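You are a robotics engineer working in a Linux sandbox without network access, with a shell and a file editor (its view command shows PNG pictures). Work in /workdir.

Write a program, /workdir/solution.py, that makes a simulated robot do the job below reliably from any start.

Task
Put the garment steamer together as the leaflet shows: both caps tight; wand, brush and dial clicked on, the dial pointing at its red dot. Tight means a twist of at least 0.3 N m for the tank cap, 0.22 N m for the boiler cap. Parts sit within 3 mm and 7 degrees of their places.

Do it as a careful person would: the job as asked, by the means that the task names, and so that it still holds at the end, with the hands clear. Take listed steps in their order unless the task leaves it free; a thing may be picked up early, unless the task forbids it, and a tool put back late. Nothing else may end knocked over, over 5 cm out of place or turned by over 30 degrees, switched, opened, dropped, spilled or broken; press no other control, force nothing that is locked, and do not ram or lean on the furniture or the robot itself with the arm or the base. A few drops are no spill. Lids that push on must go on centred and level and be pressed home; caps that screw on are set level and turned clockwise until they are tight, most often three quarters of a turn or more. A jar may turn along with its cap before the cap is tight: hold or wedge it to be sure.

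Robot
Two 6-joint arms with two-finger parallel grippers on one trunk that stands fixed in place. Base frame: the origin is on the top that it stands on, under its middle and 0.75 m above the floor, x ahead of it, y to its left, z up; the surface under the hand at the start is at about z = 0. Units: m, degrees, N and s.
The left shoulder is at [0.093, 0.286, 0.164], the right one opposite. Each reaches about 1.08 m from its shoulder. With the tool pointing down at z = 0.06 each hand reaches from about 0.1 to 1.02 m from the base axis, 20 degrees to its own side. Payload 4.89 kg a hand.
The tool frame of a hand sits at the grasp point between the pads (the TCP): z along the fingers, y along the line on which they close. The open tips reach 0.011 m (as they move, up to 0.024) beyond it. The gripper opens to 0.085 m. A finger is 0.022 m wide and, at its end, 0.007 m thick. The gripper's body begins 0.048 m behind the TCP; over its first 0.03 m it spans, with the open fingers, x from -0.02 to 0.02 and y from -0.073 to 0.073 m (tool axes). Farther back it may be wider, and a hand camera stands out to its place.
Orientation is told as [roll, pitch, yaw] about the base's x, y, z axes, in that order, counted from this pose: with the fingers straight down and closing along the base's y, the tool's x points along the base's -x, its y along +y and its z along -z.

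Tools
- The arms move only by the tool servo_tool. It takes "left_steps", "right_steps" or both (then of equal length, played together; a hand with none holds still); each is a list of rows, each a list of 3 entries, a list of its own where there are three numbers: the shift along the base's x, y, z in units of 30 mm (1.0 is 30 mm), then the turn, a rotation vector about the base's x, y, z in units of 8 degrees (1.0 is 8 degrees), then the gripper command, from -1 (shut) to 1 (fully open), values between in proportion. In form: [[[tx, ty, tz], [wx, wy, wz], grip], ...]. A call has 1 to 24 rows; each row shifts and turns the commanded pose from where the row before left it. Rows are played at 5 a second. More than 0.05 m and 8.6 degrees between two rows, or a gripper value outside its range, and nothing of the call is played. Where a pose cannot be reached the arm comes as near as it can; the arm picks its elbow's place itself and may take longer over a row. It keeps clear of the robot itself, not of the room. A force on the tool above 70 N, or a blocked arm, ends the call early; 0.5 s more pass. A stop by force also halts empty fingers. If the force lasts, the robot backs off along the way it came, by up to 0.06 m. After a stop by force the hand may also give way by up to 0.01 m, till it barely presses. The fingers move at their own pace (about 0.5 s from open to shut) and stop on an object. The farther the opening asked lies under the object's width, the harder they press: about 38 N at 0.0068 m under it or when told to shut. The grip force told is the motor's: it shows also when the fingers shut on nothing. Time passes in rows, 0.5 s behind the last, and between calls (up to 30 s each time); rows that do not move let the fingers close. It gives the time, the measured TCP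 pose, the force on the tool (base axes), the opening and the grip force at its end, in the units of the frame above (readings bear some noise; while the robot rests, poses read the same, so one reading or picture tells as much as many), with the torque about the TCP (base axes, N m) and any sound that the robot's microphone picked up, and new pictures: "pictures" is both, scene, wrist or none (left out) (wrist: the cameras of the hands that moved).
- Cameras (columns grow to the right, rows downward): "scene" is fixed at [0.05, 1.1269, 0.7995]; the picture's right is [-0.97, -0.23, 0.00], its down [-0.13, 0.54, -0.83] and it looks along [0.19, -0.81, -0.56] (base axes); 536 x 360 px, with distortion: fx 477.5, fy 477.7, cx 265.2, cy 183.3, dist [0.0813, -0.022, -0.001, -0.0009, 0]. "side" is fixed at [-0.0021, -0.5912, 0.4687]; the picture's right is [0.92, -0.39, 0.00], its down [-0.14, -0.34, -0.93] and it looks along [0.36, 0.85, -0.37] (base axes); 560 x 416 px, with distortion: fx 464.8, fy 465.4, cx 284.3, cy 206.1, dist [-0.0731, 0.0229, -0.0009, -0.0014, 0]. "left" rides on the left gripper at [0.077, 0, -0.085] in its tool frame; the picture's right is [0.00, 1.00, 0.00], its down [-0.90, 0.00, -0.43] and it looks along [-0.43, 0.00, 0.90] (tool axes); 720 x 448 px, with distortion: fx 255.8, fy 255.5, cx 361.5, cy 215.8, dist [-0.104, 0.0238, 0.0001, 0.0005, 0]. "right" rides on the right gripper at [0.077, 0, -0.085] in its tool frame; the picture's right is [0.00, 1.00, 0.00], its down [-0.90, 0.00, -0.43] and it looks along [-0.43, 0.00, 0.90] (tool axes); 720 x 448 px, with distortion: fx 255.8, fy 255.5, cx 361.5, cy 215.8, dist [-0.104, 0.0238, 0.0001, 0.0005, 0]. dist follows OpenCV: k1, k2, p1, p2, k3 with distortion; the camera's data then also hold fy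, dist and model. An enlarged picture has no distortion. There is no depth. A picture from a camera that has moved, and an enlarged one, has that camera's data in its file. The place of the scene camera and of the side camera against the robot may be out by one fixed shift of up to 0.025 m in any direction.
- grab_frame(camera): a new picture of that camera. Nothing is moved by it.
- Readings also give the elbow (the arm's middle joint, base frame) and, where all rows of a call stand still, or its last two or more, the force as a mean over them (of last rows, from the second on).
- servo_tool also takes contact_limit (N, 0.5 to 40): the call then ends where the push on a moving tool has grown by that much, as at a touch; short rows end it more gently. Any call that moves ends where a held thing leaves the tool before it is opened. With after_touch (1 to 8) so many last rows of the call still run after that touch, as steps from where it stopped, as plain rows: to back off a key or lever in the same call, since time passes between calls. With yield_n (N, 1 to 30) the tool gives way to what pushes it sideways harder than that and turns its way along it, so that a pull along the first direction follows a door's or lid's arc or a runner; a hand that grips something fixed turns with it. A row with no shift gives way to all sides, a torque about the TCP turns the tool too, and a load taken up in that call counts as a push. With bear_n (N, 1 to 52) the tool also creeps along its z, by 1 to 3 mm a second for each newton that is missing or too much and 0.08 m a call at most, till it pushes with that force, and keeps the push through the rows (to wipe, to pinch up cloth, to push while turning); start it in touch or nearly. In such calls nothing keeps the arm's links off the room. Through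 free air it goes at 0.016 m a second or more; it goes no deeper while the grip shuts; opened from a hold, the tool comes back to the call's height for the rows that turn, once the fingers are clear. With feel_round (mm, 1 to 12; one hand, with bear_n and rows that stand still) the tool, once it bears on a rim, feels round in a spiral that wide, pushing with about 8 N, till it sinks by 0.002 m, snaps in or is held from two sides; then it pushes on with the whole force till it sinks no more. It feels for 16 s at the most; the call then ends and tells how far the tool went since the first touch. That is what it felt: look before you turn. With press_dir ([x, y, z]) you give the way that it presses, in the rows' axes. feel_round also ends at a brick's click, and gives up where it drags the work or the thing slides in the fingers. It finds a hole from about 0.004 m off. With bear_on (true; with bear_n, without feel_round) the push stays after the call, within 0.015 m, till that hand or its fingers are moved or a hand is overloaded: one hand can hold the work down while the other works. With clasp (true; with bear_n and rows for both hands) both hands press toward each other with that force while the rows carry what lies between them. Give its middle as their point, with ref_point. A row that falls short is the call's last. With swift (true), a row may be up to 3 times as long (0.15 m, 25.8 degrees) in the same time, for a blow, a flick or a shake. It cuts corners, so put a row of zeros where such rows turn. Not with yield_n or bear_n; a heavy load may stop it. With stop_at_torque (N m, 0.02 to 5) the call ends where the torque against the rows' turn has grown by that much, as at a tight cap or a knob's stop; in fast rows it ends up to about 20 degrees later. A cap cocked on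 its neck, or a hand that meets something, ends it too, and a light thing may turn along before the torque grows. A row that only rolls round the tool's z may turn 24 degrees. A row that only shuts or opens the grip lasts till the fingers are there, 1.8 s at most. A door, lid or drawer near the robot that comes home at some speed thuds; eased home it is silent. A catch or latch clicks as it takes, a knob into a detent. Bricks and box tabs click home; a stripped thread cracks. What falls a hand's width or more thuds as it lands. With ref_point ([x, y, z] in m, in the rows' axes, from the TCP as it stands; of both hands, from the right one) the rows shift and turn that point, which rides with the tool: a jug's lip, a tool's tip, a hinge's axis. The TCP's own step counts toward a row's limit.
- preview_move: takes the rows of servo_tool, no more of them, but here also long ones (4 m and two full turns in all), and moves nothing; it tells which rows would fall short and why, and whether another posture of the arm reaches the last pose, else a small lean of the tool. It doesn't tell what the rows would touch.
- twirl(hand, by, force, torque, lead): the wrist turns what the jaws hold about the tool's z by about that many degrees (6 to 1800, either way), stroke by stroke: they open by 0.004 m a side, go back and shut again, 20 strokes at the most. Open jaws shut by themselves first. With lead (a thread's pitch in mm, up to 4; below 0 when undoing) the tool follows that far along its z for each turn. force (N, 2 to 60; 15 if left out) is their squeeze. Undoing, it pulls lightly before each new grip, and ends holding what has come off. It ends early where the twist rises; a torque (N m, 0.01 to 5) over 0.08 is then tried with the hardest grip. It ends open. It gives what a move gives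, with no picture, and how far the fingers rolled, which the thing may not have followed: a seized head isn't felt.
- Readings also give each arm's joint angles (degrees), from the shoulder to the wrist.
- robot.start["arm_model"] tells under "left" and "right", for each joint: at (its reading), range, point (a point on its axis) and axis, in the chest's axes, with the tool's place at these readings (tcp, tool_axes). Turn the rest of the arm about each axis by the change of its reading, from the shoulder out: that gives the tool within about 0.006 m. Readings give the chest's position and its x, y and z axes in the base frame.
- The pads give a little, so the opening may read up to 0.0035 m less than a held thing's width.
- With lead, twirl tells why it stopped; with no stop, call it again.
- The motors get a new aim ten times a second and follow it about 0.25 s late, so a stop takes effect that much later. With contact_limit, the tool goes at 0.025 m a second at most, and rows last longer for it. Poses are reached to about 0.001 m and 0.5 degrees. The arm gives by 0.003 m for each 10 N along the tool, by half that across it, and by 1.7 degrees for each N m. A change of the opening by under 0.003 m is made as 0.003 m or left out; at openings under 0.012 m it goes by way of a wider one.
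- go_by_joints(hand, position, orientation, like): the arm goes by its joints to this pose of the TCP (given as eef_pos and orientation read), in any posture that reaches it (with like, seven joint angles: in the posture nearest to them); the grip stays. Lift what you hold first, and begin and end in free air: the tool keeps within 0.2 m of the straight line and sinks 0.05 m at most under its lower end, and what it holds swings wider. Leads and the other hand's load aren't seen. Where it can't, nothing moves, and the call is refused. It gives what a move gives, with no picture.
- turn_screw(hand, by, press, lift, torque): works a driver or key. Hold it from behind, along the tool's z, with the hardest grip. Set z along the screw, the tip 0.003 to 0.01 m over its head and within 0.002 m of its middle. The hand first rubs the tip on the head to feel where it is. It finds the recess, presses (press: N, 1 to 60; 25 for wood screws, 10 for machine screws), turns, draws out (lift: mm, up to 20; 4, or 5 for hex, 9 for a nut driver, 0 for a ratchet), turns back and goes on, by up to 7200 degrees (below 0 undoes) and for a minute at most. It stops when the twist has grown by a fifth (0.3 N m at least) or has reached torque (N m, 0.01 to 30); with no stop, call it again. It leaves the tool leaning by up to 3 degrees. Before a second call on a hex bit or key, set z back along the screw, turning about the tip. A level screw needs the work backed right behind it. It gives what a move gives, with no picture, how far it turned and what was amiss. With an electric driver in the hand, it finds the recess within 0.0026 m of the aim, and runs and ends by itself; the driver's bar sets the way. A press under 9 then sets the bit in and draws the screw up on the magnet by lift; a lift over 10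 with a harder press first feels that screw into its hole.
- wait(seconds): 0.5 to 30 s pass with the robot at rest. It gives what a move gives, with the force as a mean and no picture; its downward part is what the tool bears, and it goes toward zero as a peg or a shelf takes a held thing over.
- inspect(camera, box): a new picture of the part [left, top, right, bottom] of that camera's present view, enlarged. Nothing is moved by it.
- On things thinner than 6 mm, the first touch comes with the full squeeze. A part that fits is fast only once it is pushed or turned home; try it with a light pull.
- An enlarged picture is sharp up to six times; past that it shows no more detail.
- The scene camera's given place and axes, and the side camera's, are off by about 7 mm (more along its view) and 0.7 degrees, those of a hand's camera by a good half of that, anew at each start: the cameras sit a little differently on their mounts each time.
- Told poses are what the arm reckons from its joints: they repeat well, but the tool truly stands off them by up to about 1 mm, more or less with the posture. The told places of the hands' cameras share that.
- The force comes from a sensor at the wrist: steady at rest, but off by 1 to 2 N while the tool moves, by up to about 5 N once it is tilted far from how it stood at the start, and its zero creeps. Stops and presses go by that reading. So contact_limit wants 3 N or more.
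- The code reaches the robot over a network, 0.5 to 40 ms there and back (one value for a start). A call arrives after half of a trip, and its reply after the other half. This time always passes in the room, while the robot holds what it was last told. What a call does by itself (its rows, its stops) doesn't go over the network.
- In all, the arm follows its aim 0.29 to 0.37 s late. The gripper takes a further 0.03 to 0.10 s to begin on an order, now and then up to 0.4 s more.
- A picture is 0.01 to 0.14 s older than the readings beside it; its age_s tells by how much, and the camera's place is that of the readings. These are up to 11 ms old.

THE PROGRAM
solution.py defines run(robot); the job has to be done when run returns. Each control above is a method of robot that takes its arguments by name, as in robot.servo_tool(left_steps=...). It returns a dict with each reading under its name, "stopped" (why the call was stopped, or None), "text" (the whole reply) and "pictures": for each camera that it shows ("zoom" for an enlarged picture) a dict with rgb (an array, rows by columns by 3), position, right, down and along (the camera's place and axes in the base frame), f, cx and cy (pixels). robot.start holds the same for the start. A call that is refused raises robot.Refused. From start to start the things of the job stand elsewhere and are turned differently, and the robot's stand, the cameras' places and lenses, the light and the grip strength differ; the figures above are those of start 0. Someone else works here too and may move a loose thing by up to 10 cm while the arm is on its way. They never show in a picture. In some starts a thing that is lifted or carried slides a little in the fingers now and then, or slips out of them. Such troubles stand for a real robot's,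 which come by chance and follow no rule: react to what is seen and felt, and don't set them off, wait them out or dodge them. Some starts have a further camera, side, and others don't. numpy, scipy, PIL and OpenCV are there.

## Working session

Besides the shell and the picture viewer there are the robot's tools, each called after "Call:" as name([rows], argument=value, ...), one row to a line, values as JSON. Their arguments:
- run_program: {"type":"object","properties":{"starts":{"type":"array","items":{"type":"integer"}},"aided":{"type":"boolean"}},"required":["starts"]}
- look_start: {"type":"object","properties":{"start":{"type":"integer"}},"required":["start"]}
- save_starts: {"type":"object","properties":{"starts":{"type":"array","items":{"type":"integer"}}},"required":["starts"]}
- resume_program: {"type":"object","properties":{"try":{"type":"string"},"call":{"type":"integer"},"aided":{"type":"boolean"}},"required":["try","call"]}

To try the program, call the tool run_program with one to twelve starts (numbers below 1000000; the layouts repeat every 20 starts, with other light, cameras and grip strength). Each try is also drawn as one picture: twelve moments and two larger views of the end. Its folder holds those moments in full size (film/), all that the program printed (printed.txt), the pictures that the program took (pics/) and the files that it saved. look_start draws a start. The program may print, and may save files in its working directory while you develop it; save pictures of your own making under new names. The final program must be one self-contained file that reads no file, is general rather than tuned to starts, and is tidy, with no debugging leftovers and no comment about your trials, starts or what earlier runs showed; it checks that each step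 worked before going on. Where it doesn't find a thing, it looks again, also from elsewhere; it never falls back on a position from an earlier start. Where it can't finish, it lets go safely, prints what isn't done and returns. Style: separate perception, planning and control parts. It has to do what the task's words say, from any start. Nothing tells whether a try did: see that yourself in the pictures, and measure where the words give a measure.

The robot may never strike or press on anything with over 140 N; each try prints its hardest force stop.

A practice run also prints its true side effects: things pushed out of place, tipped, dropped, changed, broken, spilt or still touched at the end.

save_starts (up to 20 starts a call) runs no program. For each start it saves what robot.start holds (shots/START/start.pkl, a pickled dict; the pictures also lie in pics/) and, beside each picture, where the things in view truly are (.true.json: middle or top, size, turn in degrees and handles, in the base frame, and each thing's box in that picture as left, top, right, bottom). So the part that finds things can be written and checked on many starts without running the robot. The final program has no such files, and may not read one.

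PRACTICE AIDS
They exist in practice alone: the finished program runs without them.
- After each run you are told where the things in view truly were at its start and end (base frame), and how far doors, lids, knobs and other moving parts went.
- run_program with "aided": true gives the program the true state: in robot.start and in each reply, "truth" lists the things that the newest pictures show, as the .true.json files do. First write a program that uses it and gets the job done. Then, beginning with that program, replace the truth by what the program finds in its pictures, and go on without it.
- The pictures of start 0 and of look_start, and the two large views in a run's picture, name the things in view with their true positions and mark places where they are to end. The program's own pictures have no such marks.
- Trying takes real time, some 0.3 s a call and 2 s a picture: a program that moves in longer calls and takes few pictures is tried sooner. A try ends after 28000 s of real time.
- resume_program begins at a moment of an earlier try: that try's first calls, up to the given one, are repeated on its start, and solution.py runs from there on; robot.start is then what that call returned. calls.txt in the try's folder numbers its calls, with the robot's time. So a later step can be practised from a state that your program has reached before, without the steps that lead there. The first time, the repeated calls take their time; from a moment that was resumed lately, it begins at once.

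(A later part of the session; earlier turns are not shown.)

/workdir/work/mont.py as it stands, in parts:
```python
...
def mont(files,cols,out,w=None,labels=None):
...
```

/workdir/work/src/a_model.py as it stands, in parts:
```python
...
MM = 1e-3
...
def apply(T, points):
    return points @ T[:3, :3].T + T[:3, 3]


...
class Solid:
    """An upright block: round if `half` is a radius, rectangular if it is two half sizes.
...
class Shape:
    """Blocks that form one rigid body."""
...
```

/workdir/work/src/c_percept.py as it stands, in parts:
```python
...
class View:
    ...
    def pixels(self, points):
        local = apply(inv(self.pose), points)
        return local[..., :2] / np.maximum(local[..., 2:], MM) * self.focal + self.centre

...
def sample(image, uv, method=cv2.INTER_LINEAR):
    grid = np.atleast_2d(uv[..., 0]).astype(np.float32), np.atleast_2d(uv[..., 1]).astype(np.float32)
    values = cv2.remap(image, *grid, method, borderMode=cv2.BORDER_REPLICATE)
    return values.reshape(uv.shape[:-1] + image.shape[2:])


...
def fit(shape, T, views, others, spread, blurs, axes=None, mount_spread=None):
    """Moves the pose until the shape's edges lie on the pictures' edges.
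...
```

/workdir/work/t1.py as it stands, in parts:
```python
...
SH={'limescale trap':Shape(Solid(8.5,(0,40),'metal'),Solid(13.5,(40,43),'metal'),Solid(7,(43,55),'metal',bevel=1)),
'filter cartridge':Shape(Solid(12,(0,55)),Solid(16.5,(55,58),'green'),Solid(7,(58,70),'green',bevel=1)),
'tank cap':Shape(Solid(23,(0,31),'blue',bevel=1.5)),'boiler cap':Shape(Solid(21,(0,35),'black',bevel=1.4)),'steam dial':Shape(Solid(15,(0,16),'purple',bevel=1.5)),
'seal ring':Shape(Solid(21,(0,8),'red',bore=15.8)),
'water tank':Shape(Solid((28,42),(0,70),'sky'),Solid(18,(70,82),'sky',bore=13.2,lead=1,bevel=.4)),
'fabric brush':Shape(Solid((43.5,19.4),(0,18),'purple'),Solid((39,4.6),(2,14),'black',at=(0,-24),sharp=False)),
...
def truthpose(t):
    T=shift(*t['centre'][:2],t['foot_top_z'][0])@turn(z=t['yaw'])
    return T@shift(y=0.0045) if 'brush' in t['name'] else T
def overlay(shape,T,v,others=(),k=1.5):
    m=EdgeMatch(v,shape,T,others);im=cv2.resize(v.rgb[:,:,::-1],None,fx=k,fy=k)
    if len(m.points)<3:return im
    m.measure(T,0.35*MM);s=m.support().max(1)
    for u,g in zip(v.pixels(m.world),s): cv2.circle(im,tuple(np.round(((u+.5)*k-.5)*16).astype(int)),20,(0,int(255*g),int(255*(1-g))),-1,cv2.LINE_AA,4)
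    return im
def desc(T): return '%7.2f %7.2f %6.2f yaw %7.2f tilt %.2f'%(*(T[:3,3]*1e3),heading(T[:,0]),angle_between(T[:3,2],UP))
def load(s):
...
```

View /workdir/work/m.png

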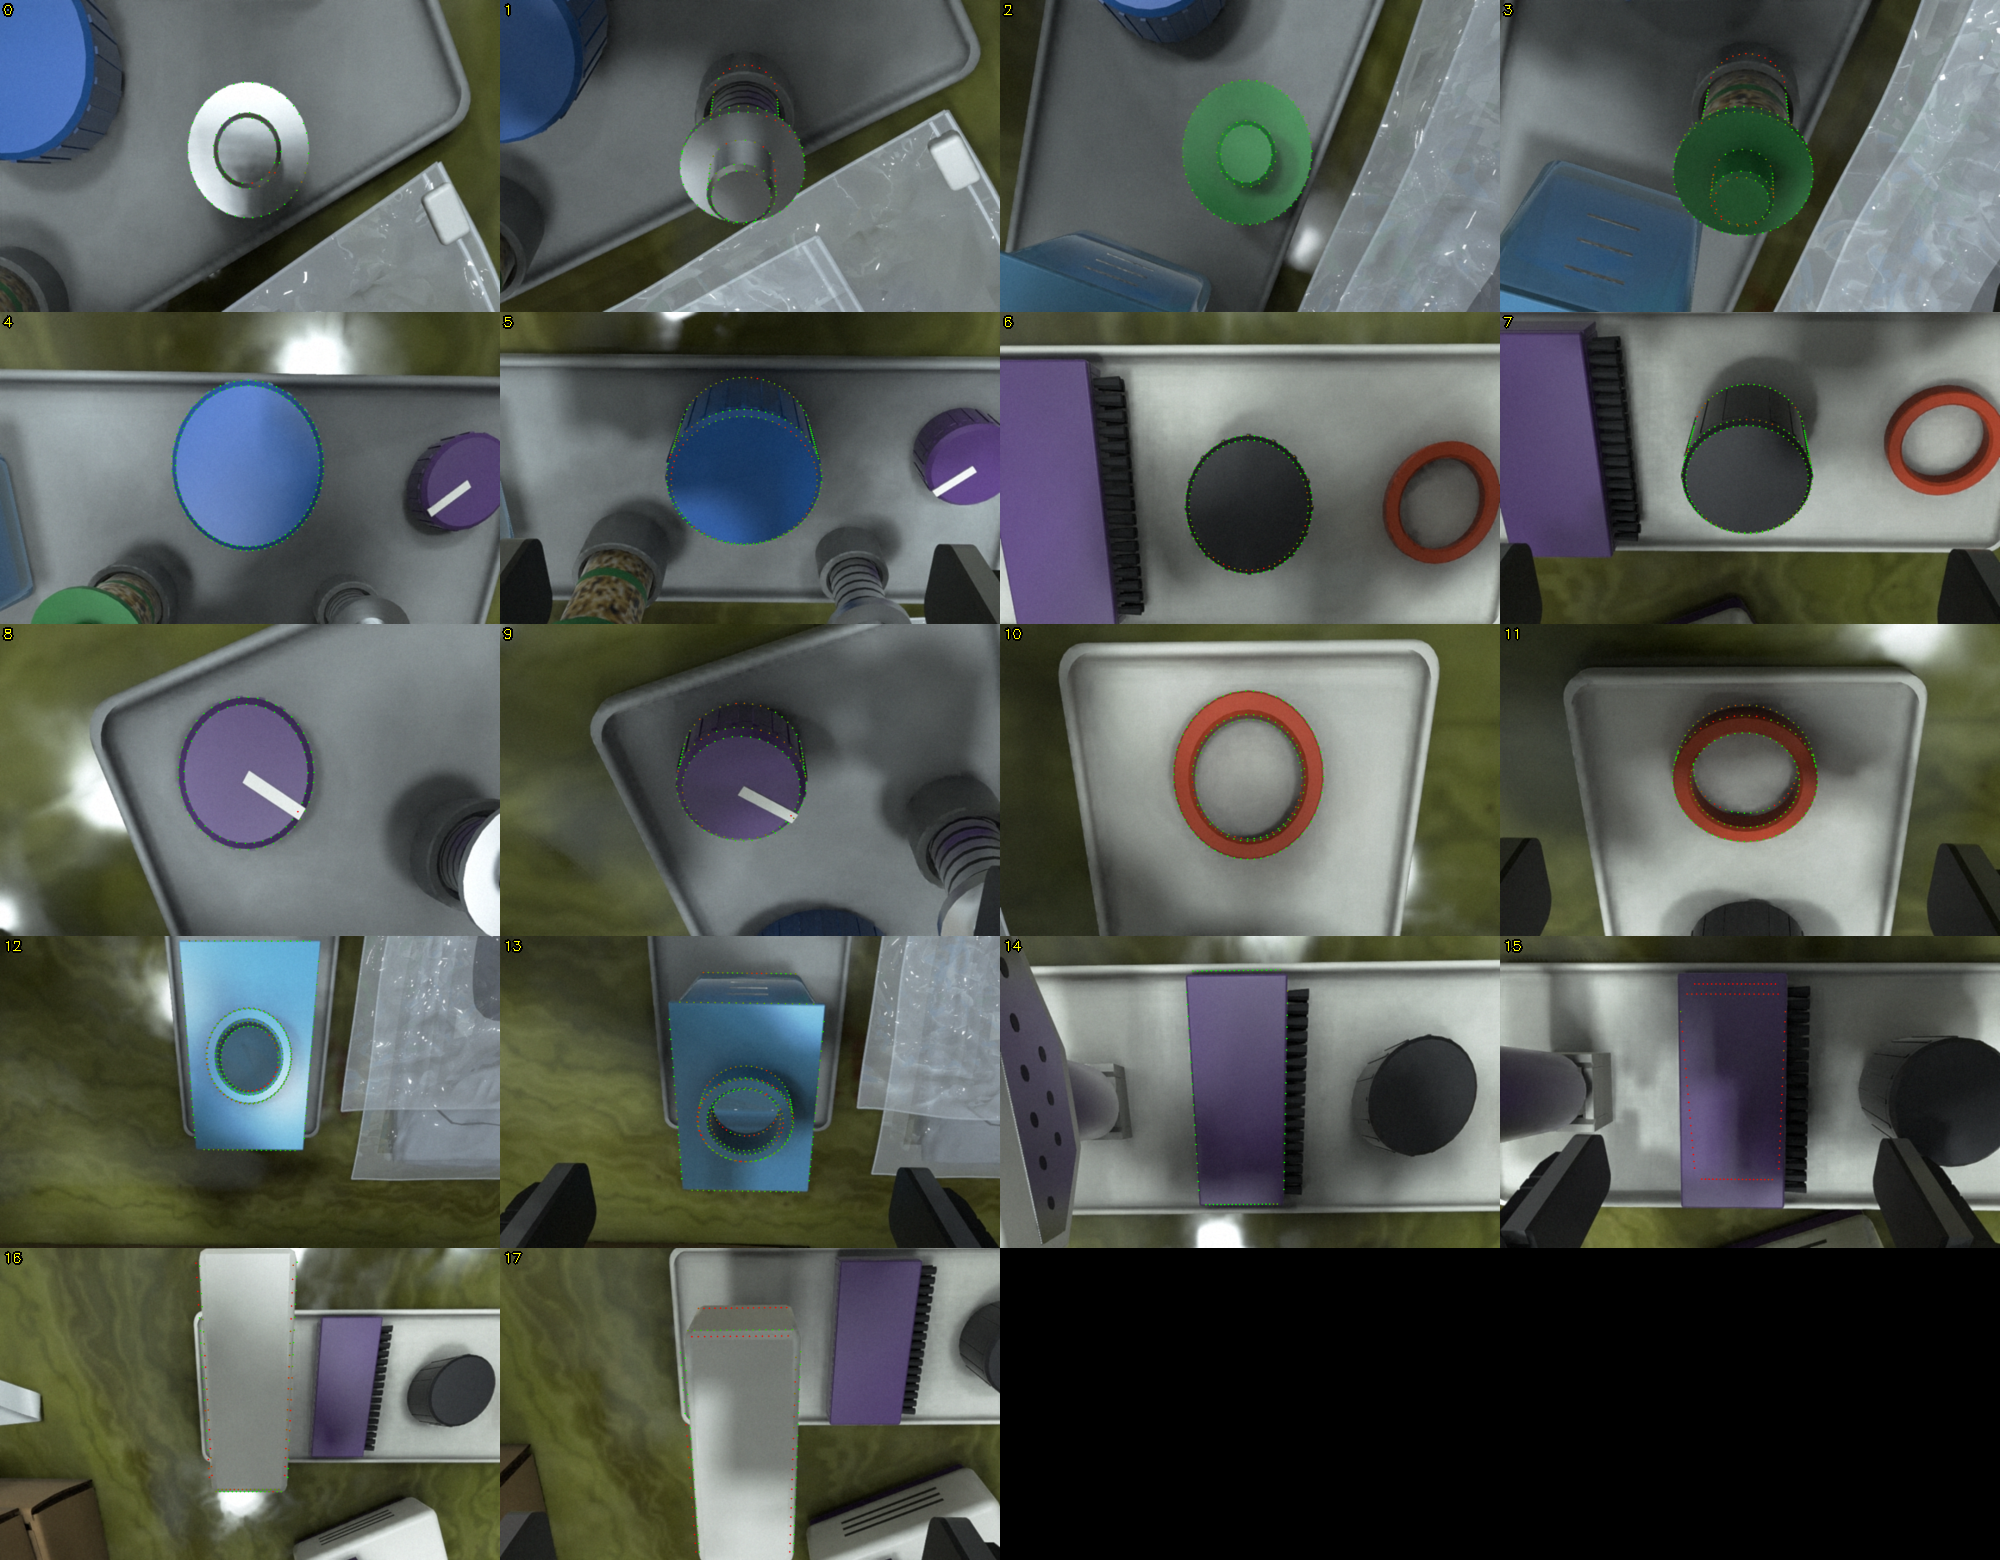

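```bash
cd /workdir; cat > /tmp/a.py <<'EOF'
import sys;sys.path.insert(0,'work')
from t1 import *
ims=[]
for s in(44,38,49):
    R,B,M=load(s)
    for r in R:
        if 'brush' in r['tag']: print(r['tag'],r['tcp'],r['rpy'],r['pic']['position'],r['pic'].get('age_s'),r['truth']['fabric brush'])
    if s!=38:
        T=truthpose(R[-1]['truth']['steam wand'])
        ims+=[overlay(SH['steam wand'],T,r['v']) for r in R if 'wand' in r['tag']]
mont.mont(ims,2,'work/m.png',1000)
EOF
python3 /tmp/a.py
```

```text
44 base  304.33  106.76   0.00 yaw  -63.78 tilt 0.00 mount [2.55 0.78 7.5 ] [-0.05 -0.16 -0.76] [np.float64(0.65), np.float64(0.64), np.float64(0.66), np.float64(0.74), np.float64(0.66), np.float64(0.63), np.float64(0.7)] 0.6
over fabric brush [0.3643, -0.0051, 0.1549] [0.3, 0.0, 89.7] [ 0.3646 -0.0817  0.2396] 0.051 {'name': 'fabric brush', 'centre': [0.364, -0.082, 0.013], 'size': [0.087, 0.048, 0.018], 'yaw': -89.0, 'tilt': 0, 'foot_top_z': [0.004, 0.022]}
hover fabric brush [0.3644, -0.082, 0.0729] [-0.3, 0.3, 90.1] [ 0.3644 -0.1581  0.1579] 0.024 {'name': 'fabric brush', 'centre': [0.365, -0.089, 0.029], 'size': [0.087, 0.048, 0.018], 'yaw': -89.0, 'tilt': 20, 'foot_top_z': [0.006, 0.053]}
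38 base  311.91  164.77   0.00 yaw -172.13 tilt 0.00 mount [ 3.8  -1.7  -7.53] [0.11 0.14 0.27] [np.float64(0.66), np.float64(0.7), np.float64(0.67), np.float64(0.75), np.float64(0.73), np.float64(0.75), np.float64(0.72)] 0.6
over fabric brush [0.3577, -0.0232, 0.1557] [0.0, 0.0, 90.4] [ 0.3582 -0.0998  0.2406] 0.019 {'name': 'fabric brush', 'centre': [0.357, -0.1, 0.013], 'size': [0.087, 0.048, 0.018], 'yaw': -90.0, 'tilt': 0, 'foot_top_z': [0.004, 0.022]}
hover fabric brush [0.3571, -0.1003, 0.072] [-0.3, -0.2, 90.0] [ 0.3568 -0.1772  0.1565] 0.026 {'name': 'fabric brush', 'centre': [0.357, -0.107, 0.029], 'size': [0.087, 0.048, 0.018], 'yaw': -90.0, 'tilt': 20, 'foot_top_z': [0.006, 0.052]}
49 base  309.40  112.84   0.00 yaw   18.85 tilt 0.00 mount [2.72 2.39 1.72] [-0.14 -0.43  0.03] [np.float64(0.53), np.float64(0.59), np.float64(0.59), np.float64(0.64), np.float64(0.53), np.float64(0.55), np.float64(0.6)] 0.6
over fabric brush [0.3641, -0.0172, 0.1546] [0.4, 0.3, 89.6] [ 0.3639 -0.0942  0.2397] 0.027 {'name': 'fabric brush', 'centre': [0.364, -0.094, 0.013], 'size': [0.087, 0.048, 0.018], 'yaw': -91.0, 'tilt': 0, 'foot_top_z': [0.004, 0.022]}
hover fabric brush [0.3697, -0.075, 0.1076] [-6.5, 0.7, 92.4] [ 0.3639 -0.1514  0.1929] 0.029 {'name': 'fabric brush', 'centre': [0.364, -0.095, 0.016], 'size': [0.087, 0.048, 0.018], 'yaw': -91.0, 'tilt': 3, 'foot_top_z': [0.004, 0.027]}
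```

View /workdir/work/m.png

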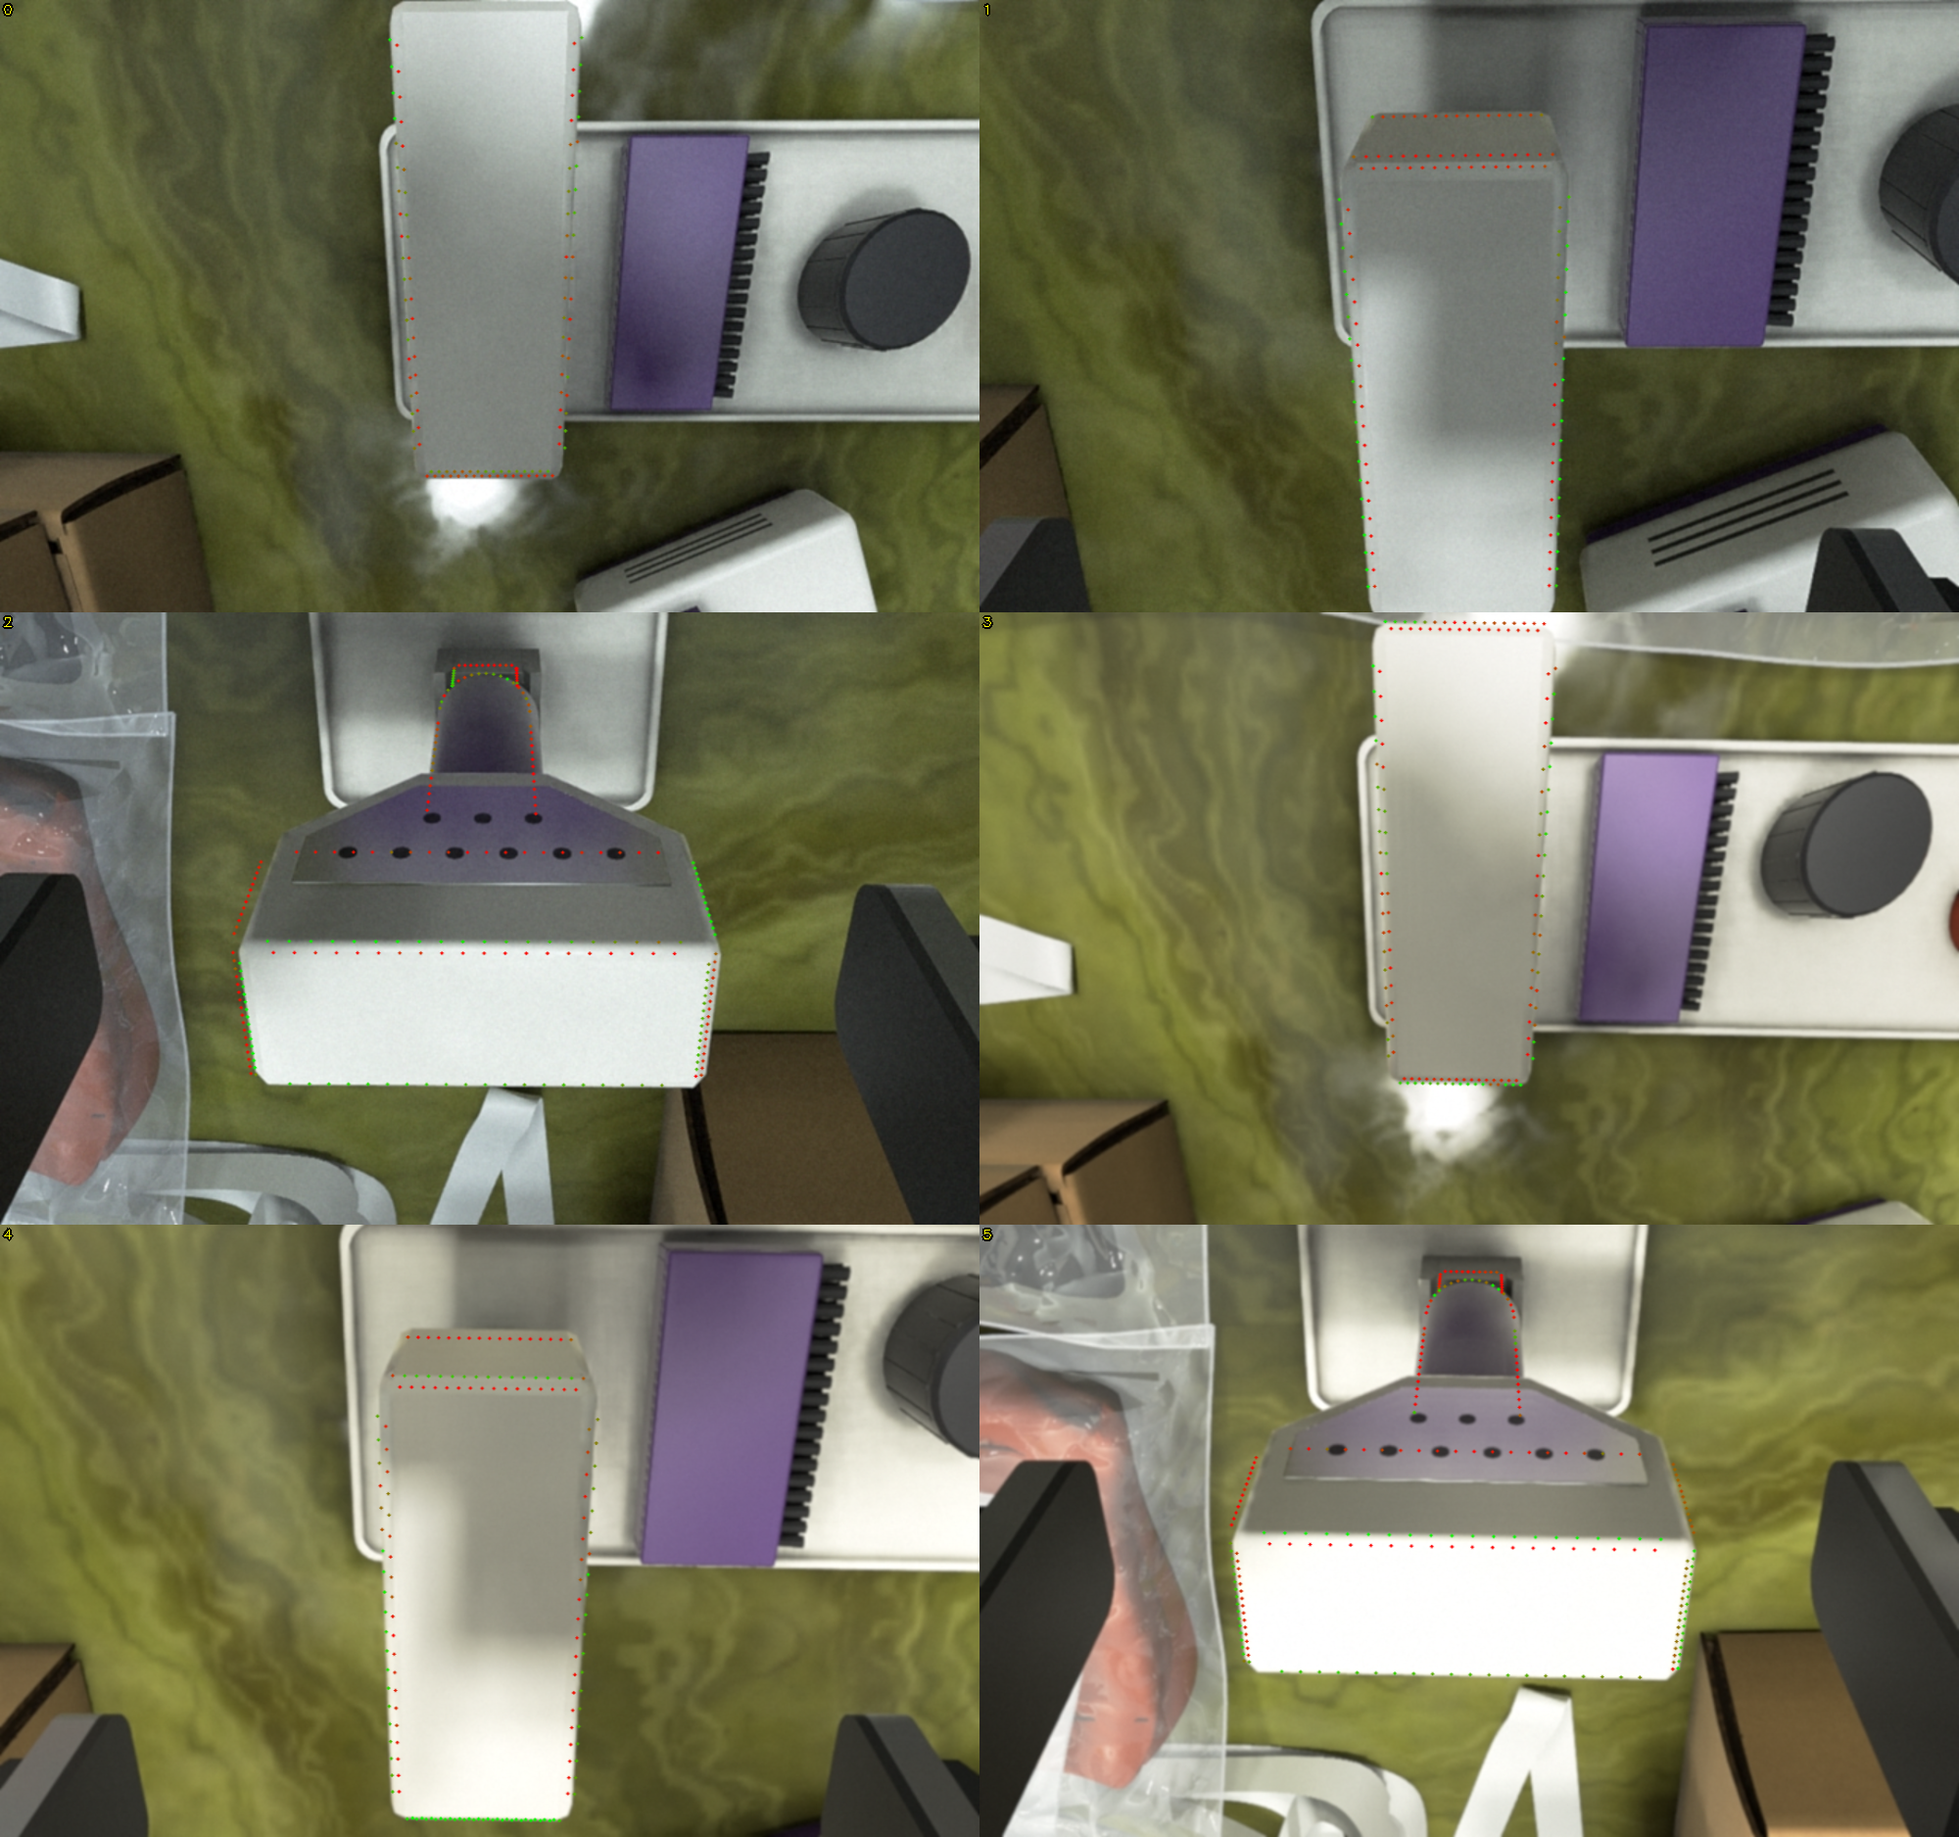

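```bash
cd /workdir; cat > /tmp/a.py <<'EOF'
import sys;sys.path.insert(0,'work')
from t1 import *
def rect(v,T,f,a0,a1,b0,b1,s=7):
    A,Bb=np.meshgrid(np.arange(a0,a1,1/s),np.arange(b1,b0,-1/s))
    im=sample(v.rgb[:,:,::-1].copy(),v.pixels(apply(T,np.stack(f(A,Bb),-1)*MM)))
    for x in range(a0,a1,10):
        cv2.line(im,((x-a0)*s,0),((x-a0)*s,im.shape[0]),(0,255,255),1);cv2.putText(im,str(x),((x-a0)*s+2,30),0,0.45,(0,0,255),1)
    for y in range(b1,b0,-10):
        cv2.line(im,(0,(b1-y)*s),(im.shape[1],(b1-y)*s),(0,255,255),1);cv2.putText(im,str(y),(2,(b1-y)*s-2),0,0.45,(0,0,255),1)
    return im
ims=[]
for s in(44,38):
    R,B,M=load(s);D={r['tag']:r['v'] for r in R}
    sh=Shape(Solid((40,16),(103,135),'white',bevel=2))
    T=fit(sh,truthpose(R[3]['truth']['steam wand']),[D[k+' steam wand'] for k in('over','hover','side')],[],(3,3,0.3,.2,.2,2),(1,.7,.5,.35,.25,.25));print(desc(T),desc(truthpose(R[3]['truth']['steam wand'])))
    ims.append(rect(D['side steam wand'],T,lambda a,b:(a,0*a-16,b),-50,50,60,140))
    sh=SH['water tank'];T=fit(sh,truthpose(R[3]['truth']['water tank']),[D[k+' water tank'] for k in('over','hover')],[],(3,3,0.3,.2,.2,2),(1,.7,.5,.35,.25,.25))
    ims.append(rect(D['side water tank'],T,lambda a,b:(a,0*a-42,b),-50,50,0,80))
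    sh=SH['steam dial'];T=fit(sh,truthpose(R[3]['truth']['steam dial']),[D[k+' steam dial'] for k in('over','hover')],[],(3,3,0.3,.2,.2,0),(1,.7,.5,.35,.25,.25))
    ims.append(rect(D['over steam dial'],T,lambda a,b:(a,b,0*a+16),-20,30,-20,20,14))
mont.mont(ims,3,'work/m.png',660)
EOF
python3 /tmp/a.py
```

```text
44 base  304.33  106.76   0.00 yaw  -63.78 tilt 0.00 mount [2.55 0.78 7.5 ] [-0.05 -0.16 -0.76] [np.float64(0.65), np.float64(0.64), np.float64(0.66), np.float64(0.74), np.float64(0.66), np.float64(0.63), np.float64(0.7)] 0.6
 433.23  -80.25   4.39 yaw  -89.19 tilt 0.06  433.00  -81.00   4.00 yaw  -89.00 tilt 0.00
38 base  311.91  164.77   0.00 yaw -172.13 tilt 0.00 mount [ 3.8  -1.7  -7.53] [0.11 0.14 0.27] [np.float64(0.66), np.float64(0.7), np.float64(0.67), np.float64(0.75), np.float64(0.73), np.float64(0.75), np.float64(0.72)] 0.6
 425.70  -99.86   4.37 yaw  -89.89 tilt 0.05  425.00 -100.00   4.00 yaw  -90.00 tilt 0.00
```

View /workdir/work/m.png

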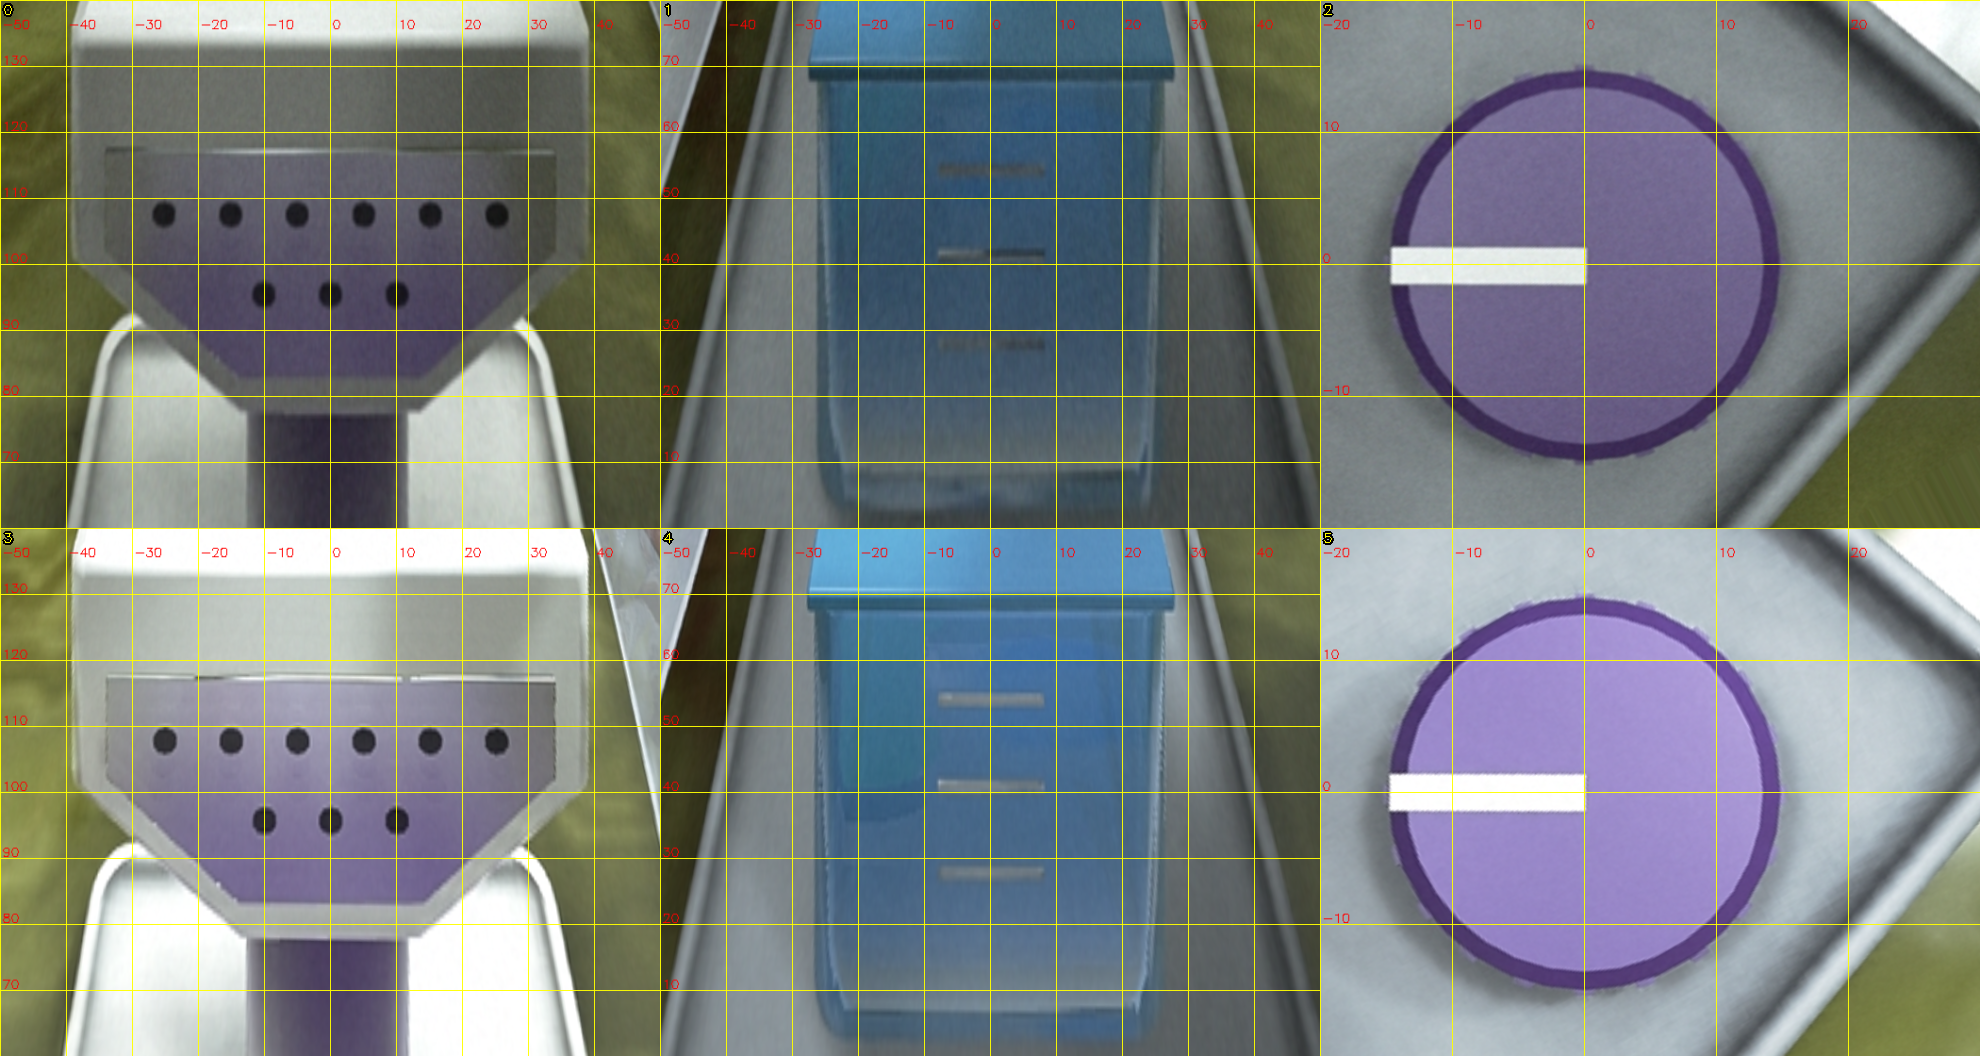

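```bash
cd /workdir; ls; ls work work/src runs; cat work/src/a_model.py
```

```text
pics
runs
shots
solution.py
start0
work
runs:
002_start0
003_start0
004_start0
005_start0
006_start0
007_start0
008_start0
009_start0
010_start0
011_start0
012_start0
013_start0
014_start21
014_start27
014_start31
014_start38
014_start44
014_start49

work:
basefit.pk
cal0.py
dims.py
dims2.py
e1.py
e2.py
e3.py
e4.py
e5.py
e6.py
e7.py
e8.py
geo.py
lay.py
lib0.py
lib1.py
m.png
m0.npy
m2.png
mont.py
rect.py
src
t1.py

work/src:
a_model.py
c_percept.py
"""Puts the garment steamer together in the order of its leaflet.

The right arm does the work and sees with its hand camera; the left arm is swung out of the way.
Sections: geometry, the product, perception, planning, control, the job.
Lengths are in metres and angles in degrees; the sizes of parts are written in millimetres.
"""
import itertools
import math
from dataclasses import dataclass, field

import cv2
import numpy as np
from scipy.spatial.transform import Rotation

# ------------------------------------------------------------------------------------------------
# Geometry
# ------------------------------------------------------------------------------------------------

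MM = 1e-3
UP = np.array([0.0, 0.0, 1.0])
inv = np.linalg.inv


def shift(x=0.0, y=0.0, z=0.0):
    T = np.eye(4)
    T[:3, 3] = x, y, z
    return T


def turn(x=0.0, y=0.0, z=0.0):
    """The rotation about the origin by a rotation vector."""
    T = np.eye(4)
    T[:3, :3] = Rotation.from_rotvec([x, y, z], degrees=True).as_matrix()
    return T


def apply(T, points):
    return points @ T[:3, :3].T + T[:3, 3]


def unit(v):
    return v / np.maximum(np.linalg.norm(v, axis=-1, keepdims=True), 1e-12)


def heading(v):
    return math.degrees(math.atan2(v[1], v[0]))


def wrap(angle):
    return (angle + 180) % 360 - 180


def angle_between(a, b):
    return math.degrees(math.acos(np.clip(unit(a) @ unit(b), -1, 1)))


class Solid:
    """An upright block: round if `half` is a radius, rectangular if it is two half sizes.

    `foot` is its half size at the bottom if it tapers, `bore` that of a hole from the top, and
    `bevel` and `lead` are the chamfers of the top's outer and inner edge. A block that is not
    `sharp` hides and obstructs, but has no edges to measure.
    """

    def __init__(self, half, z, colour=None, at=(0, 0), foot=None, bore=None, bevel=0.0, lead=0.0,
                 sharp=True):
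        self.half = np.atleast_1d(half) * MM
        self.foot = self.half if foot is None else np.atleast_1d(foot) * MM
        self.bore = None if bore is None else np.atleast_1d(bore) * MM
        self.round = len(self.half) == 1
        self.low, self.high = z[0] * MM, z[1] * MM
        self.at = np.array(at) * MM
        self.bevel, self.lead = bevel * MM, lead * MM
        self.colour, self.sharp = colour, sharp

    def _half_at(self, z):
        if self.foot is self.half:
            return self.half
        share = np.clip((np.asarray(z) - self.low) / (self.high - self.low), 0, 1)
        return self.foot + share[..., None] * (self.half - self.foot)

    def _beyond(self, xy, half):
        if self.round:
            return np.hypot(xy[..., 0], xy[..., 1]) - half[..., 0]
        return np.maximum(np.abs(xy[..., 0]) - half[..., 0], np.abs(xy[..., 1]) - half[..., 1])

    def distance(self, points):
        """How far the points lie outside the block at least; negative inside."""
        xy, z = points[..., :2] - self.at, points[..., 2]
        wall = self._beyond(xy, self._half_at(z)) + np.clip(z - self.high + self.bevel, 0, self.bevel)
        outside = np.maximum(wall, np.maximum(self.low - z, z - self.high))
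        if self.bore is None:
            return outside
        in_bore = np.clip(z - self.high + self.lead, 0, self.lead) - self._beyond(xy, self.bore)
        return np.maximum(outside, in_bore)

    def _loop(self, half, z, spacing, extent=1.0):
        """Points and tangents along a level outline; `extent` under 1 leaves out the corners."""
        if self.round:
            count = int(np.clip(2 * np.pi * half[0] / spacing, 12, 72))
            a = np.arange(count) * 2 * np.pi / count
            xy, along = half * np.c_[np.cos(a), np.sin(a)], np.c_[-np.sin(a), np.cos(a)]
        else:
            sx, sy = (np.linspace(-extent, extent, int(np.clip(2 * h / spacing + 1.5, 3, 20))) for h in half)
            xy = half * np.concatenate([np.c_[sx, 0 * sx + side] for side in (-1, 1)]
                                       + [np.c_[0 * sy + side, sy] for side in (-1, 1)])
            along = np.repeat(np.eye(2), [2 * len(sx), 2 * len(sy)], axis=0)
        return np.c_[self.at + xy, np.full(len(xy), z)], np.c_[along, np.zeros(len(xy))]

    def edges(self, eye, spacing):
        """Points and tangents of the creases, and of the outline as seen from `eye`."""
        loops = [(self.half, self.high - self.bevel)]
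        if self.high > self.low:
            loops.append((self.foot, self.low))
        if self.bevel:
            loops.append((self.half - self.bevel, self.high))
        if self.bore is not None:
            loops += [(self.bore, self.high - self.lead), (self.bore, self.low)]
        if self.lead:
            loops.append((self.bore + self.lead, self.high))
        lines = [self._loop(half, z, spacing, 0.85) for half, z in loops]
        if self.round:
            towards = eye[:2] - self.at
            middle = math.atan2(towards[1], towards[0])
            aside = math.acos(min(1.0, self.half[0] / max(np.hypot(*towards), 1e-6)))
            corners = [(math.cos(middle + s * aside), math.sin(middle + s * aside)) for s in (-1, 1)]
        else:
            corners = itertools.product((-1, 1), repeat=2)
        share = np.linspace(0.12, 0.88, min(int((self.high - self.low) / spacing), 16))[:, None]
        for corner in corners:
            bottom = np.r_[self.at + self.foot * corner, self.low]
            top = np.r_[self.at + self.half * corner, self.high]
            lines.append((bottom + share * (top - bottom), np.tile(unit(top - bottom), (len(share), 1))))
        return lines

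    def skin(self, spacing):
        """Points spread over the walls and both ends."""
        heights = np.linspace(self.low, self.high - self.bevel, int((self.high - self.low) / spacing) + 2)
        loops = [(self._half_at(z), z) for z in heights]
        for half, z in ((self.foot, self.low), (self.half, self.high)):
            core = np.zeros_like(half) if self.bore is None else self.bore + self.lead
            count = max(int((half - core).min() / spacing), 1)
            loops += [(core + (half - core) * (k + 0.5) / count, z) for k in range(count)]
        return np.concatenate([self._loop(half, z, spacing)[0] for half, z in loops])


class Shape:
    """Blocks that form one rigid body."""

    def __init__(self, *solids, spacing=4 * MM):
        self.solids = solids
        skins = [solid.skin(spacing) for solid in solids]
        self.skin = np.concatenate(skins)
        self.paint = np.concatenate([[solid.colour or ""] * len(s) for solid, s in zip(solids, skins)])
        self.low, self.high = self.skin.min(0), self.skin.max(0)
        self.middle = (self.low + self.high) / 2
        self.radius = np.linalg.norm(self.skin - self.middle, axis=1).max()

    def distance(self, points):
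        return np.min([solid.distance(points) for solid in self.solids], axis=0)

    def edges(self, eye, spacing=2 * MM):
        lines = [line for solid in self.solids if solid.sharp for line in solid.edges(eye, spacing)]
        return np.concatenate([p for p, _ in lines]), np.concatenate([t for _, t in lines])
```

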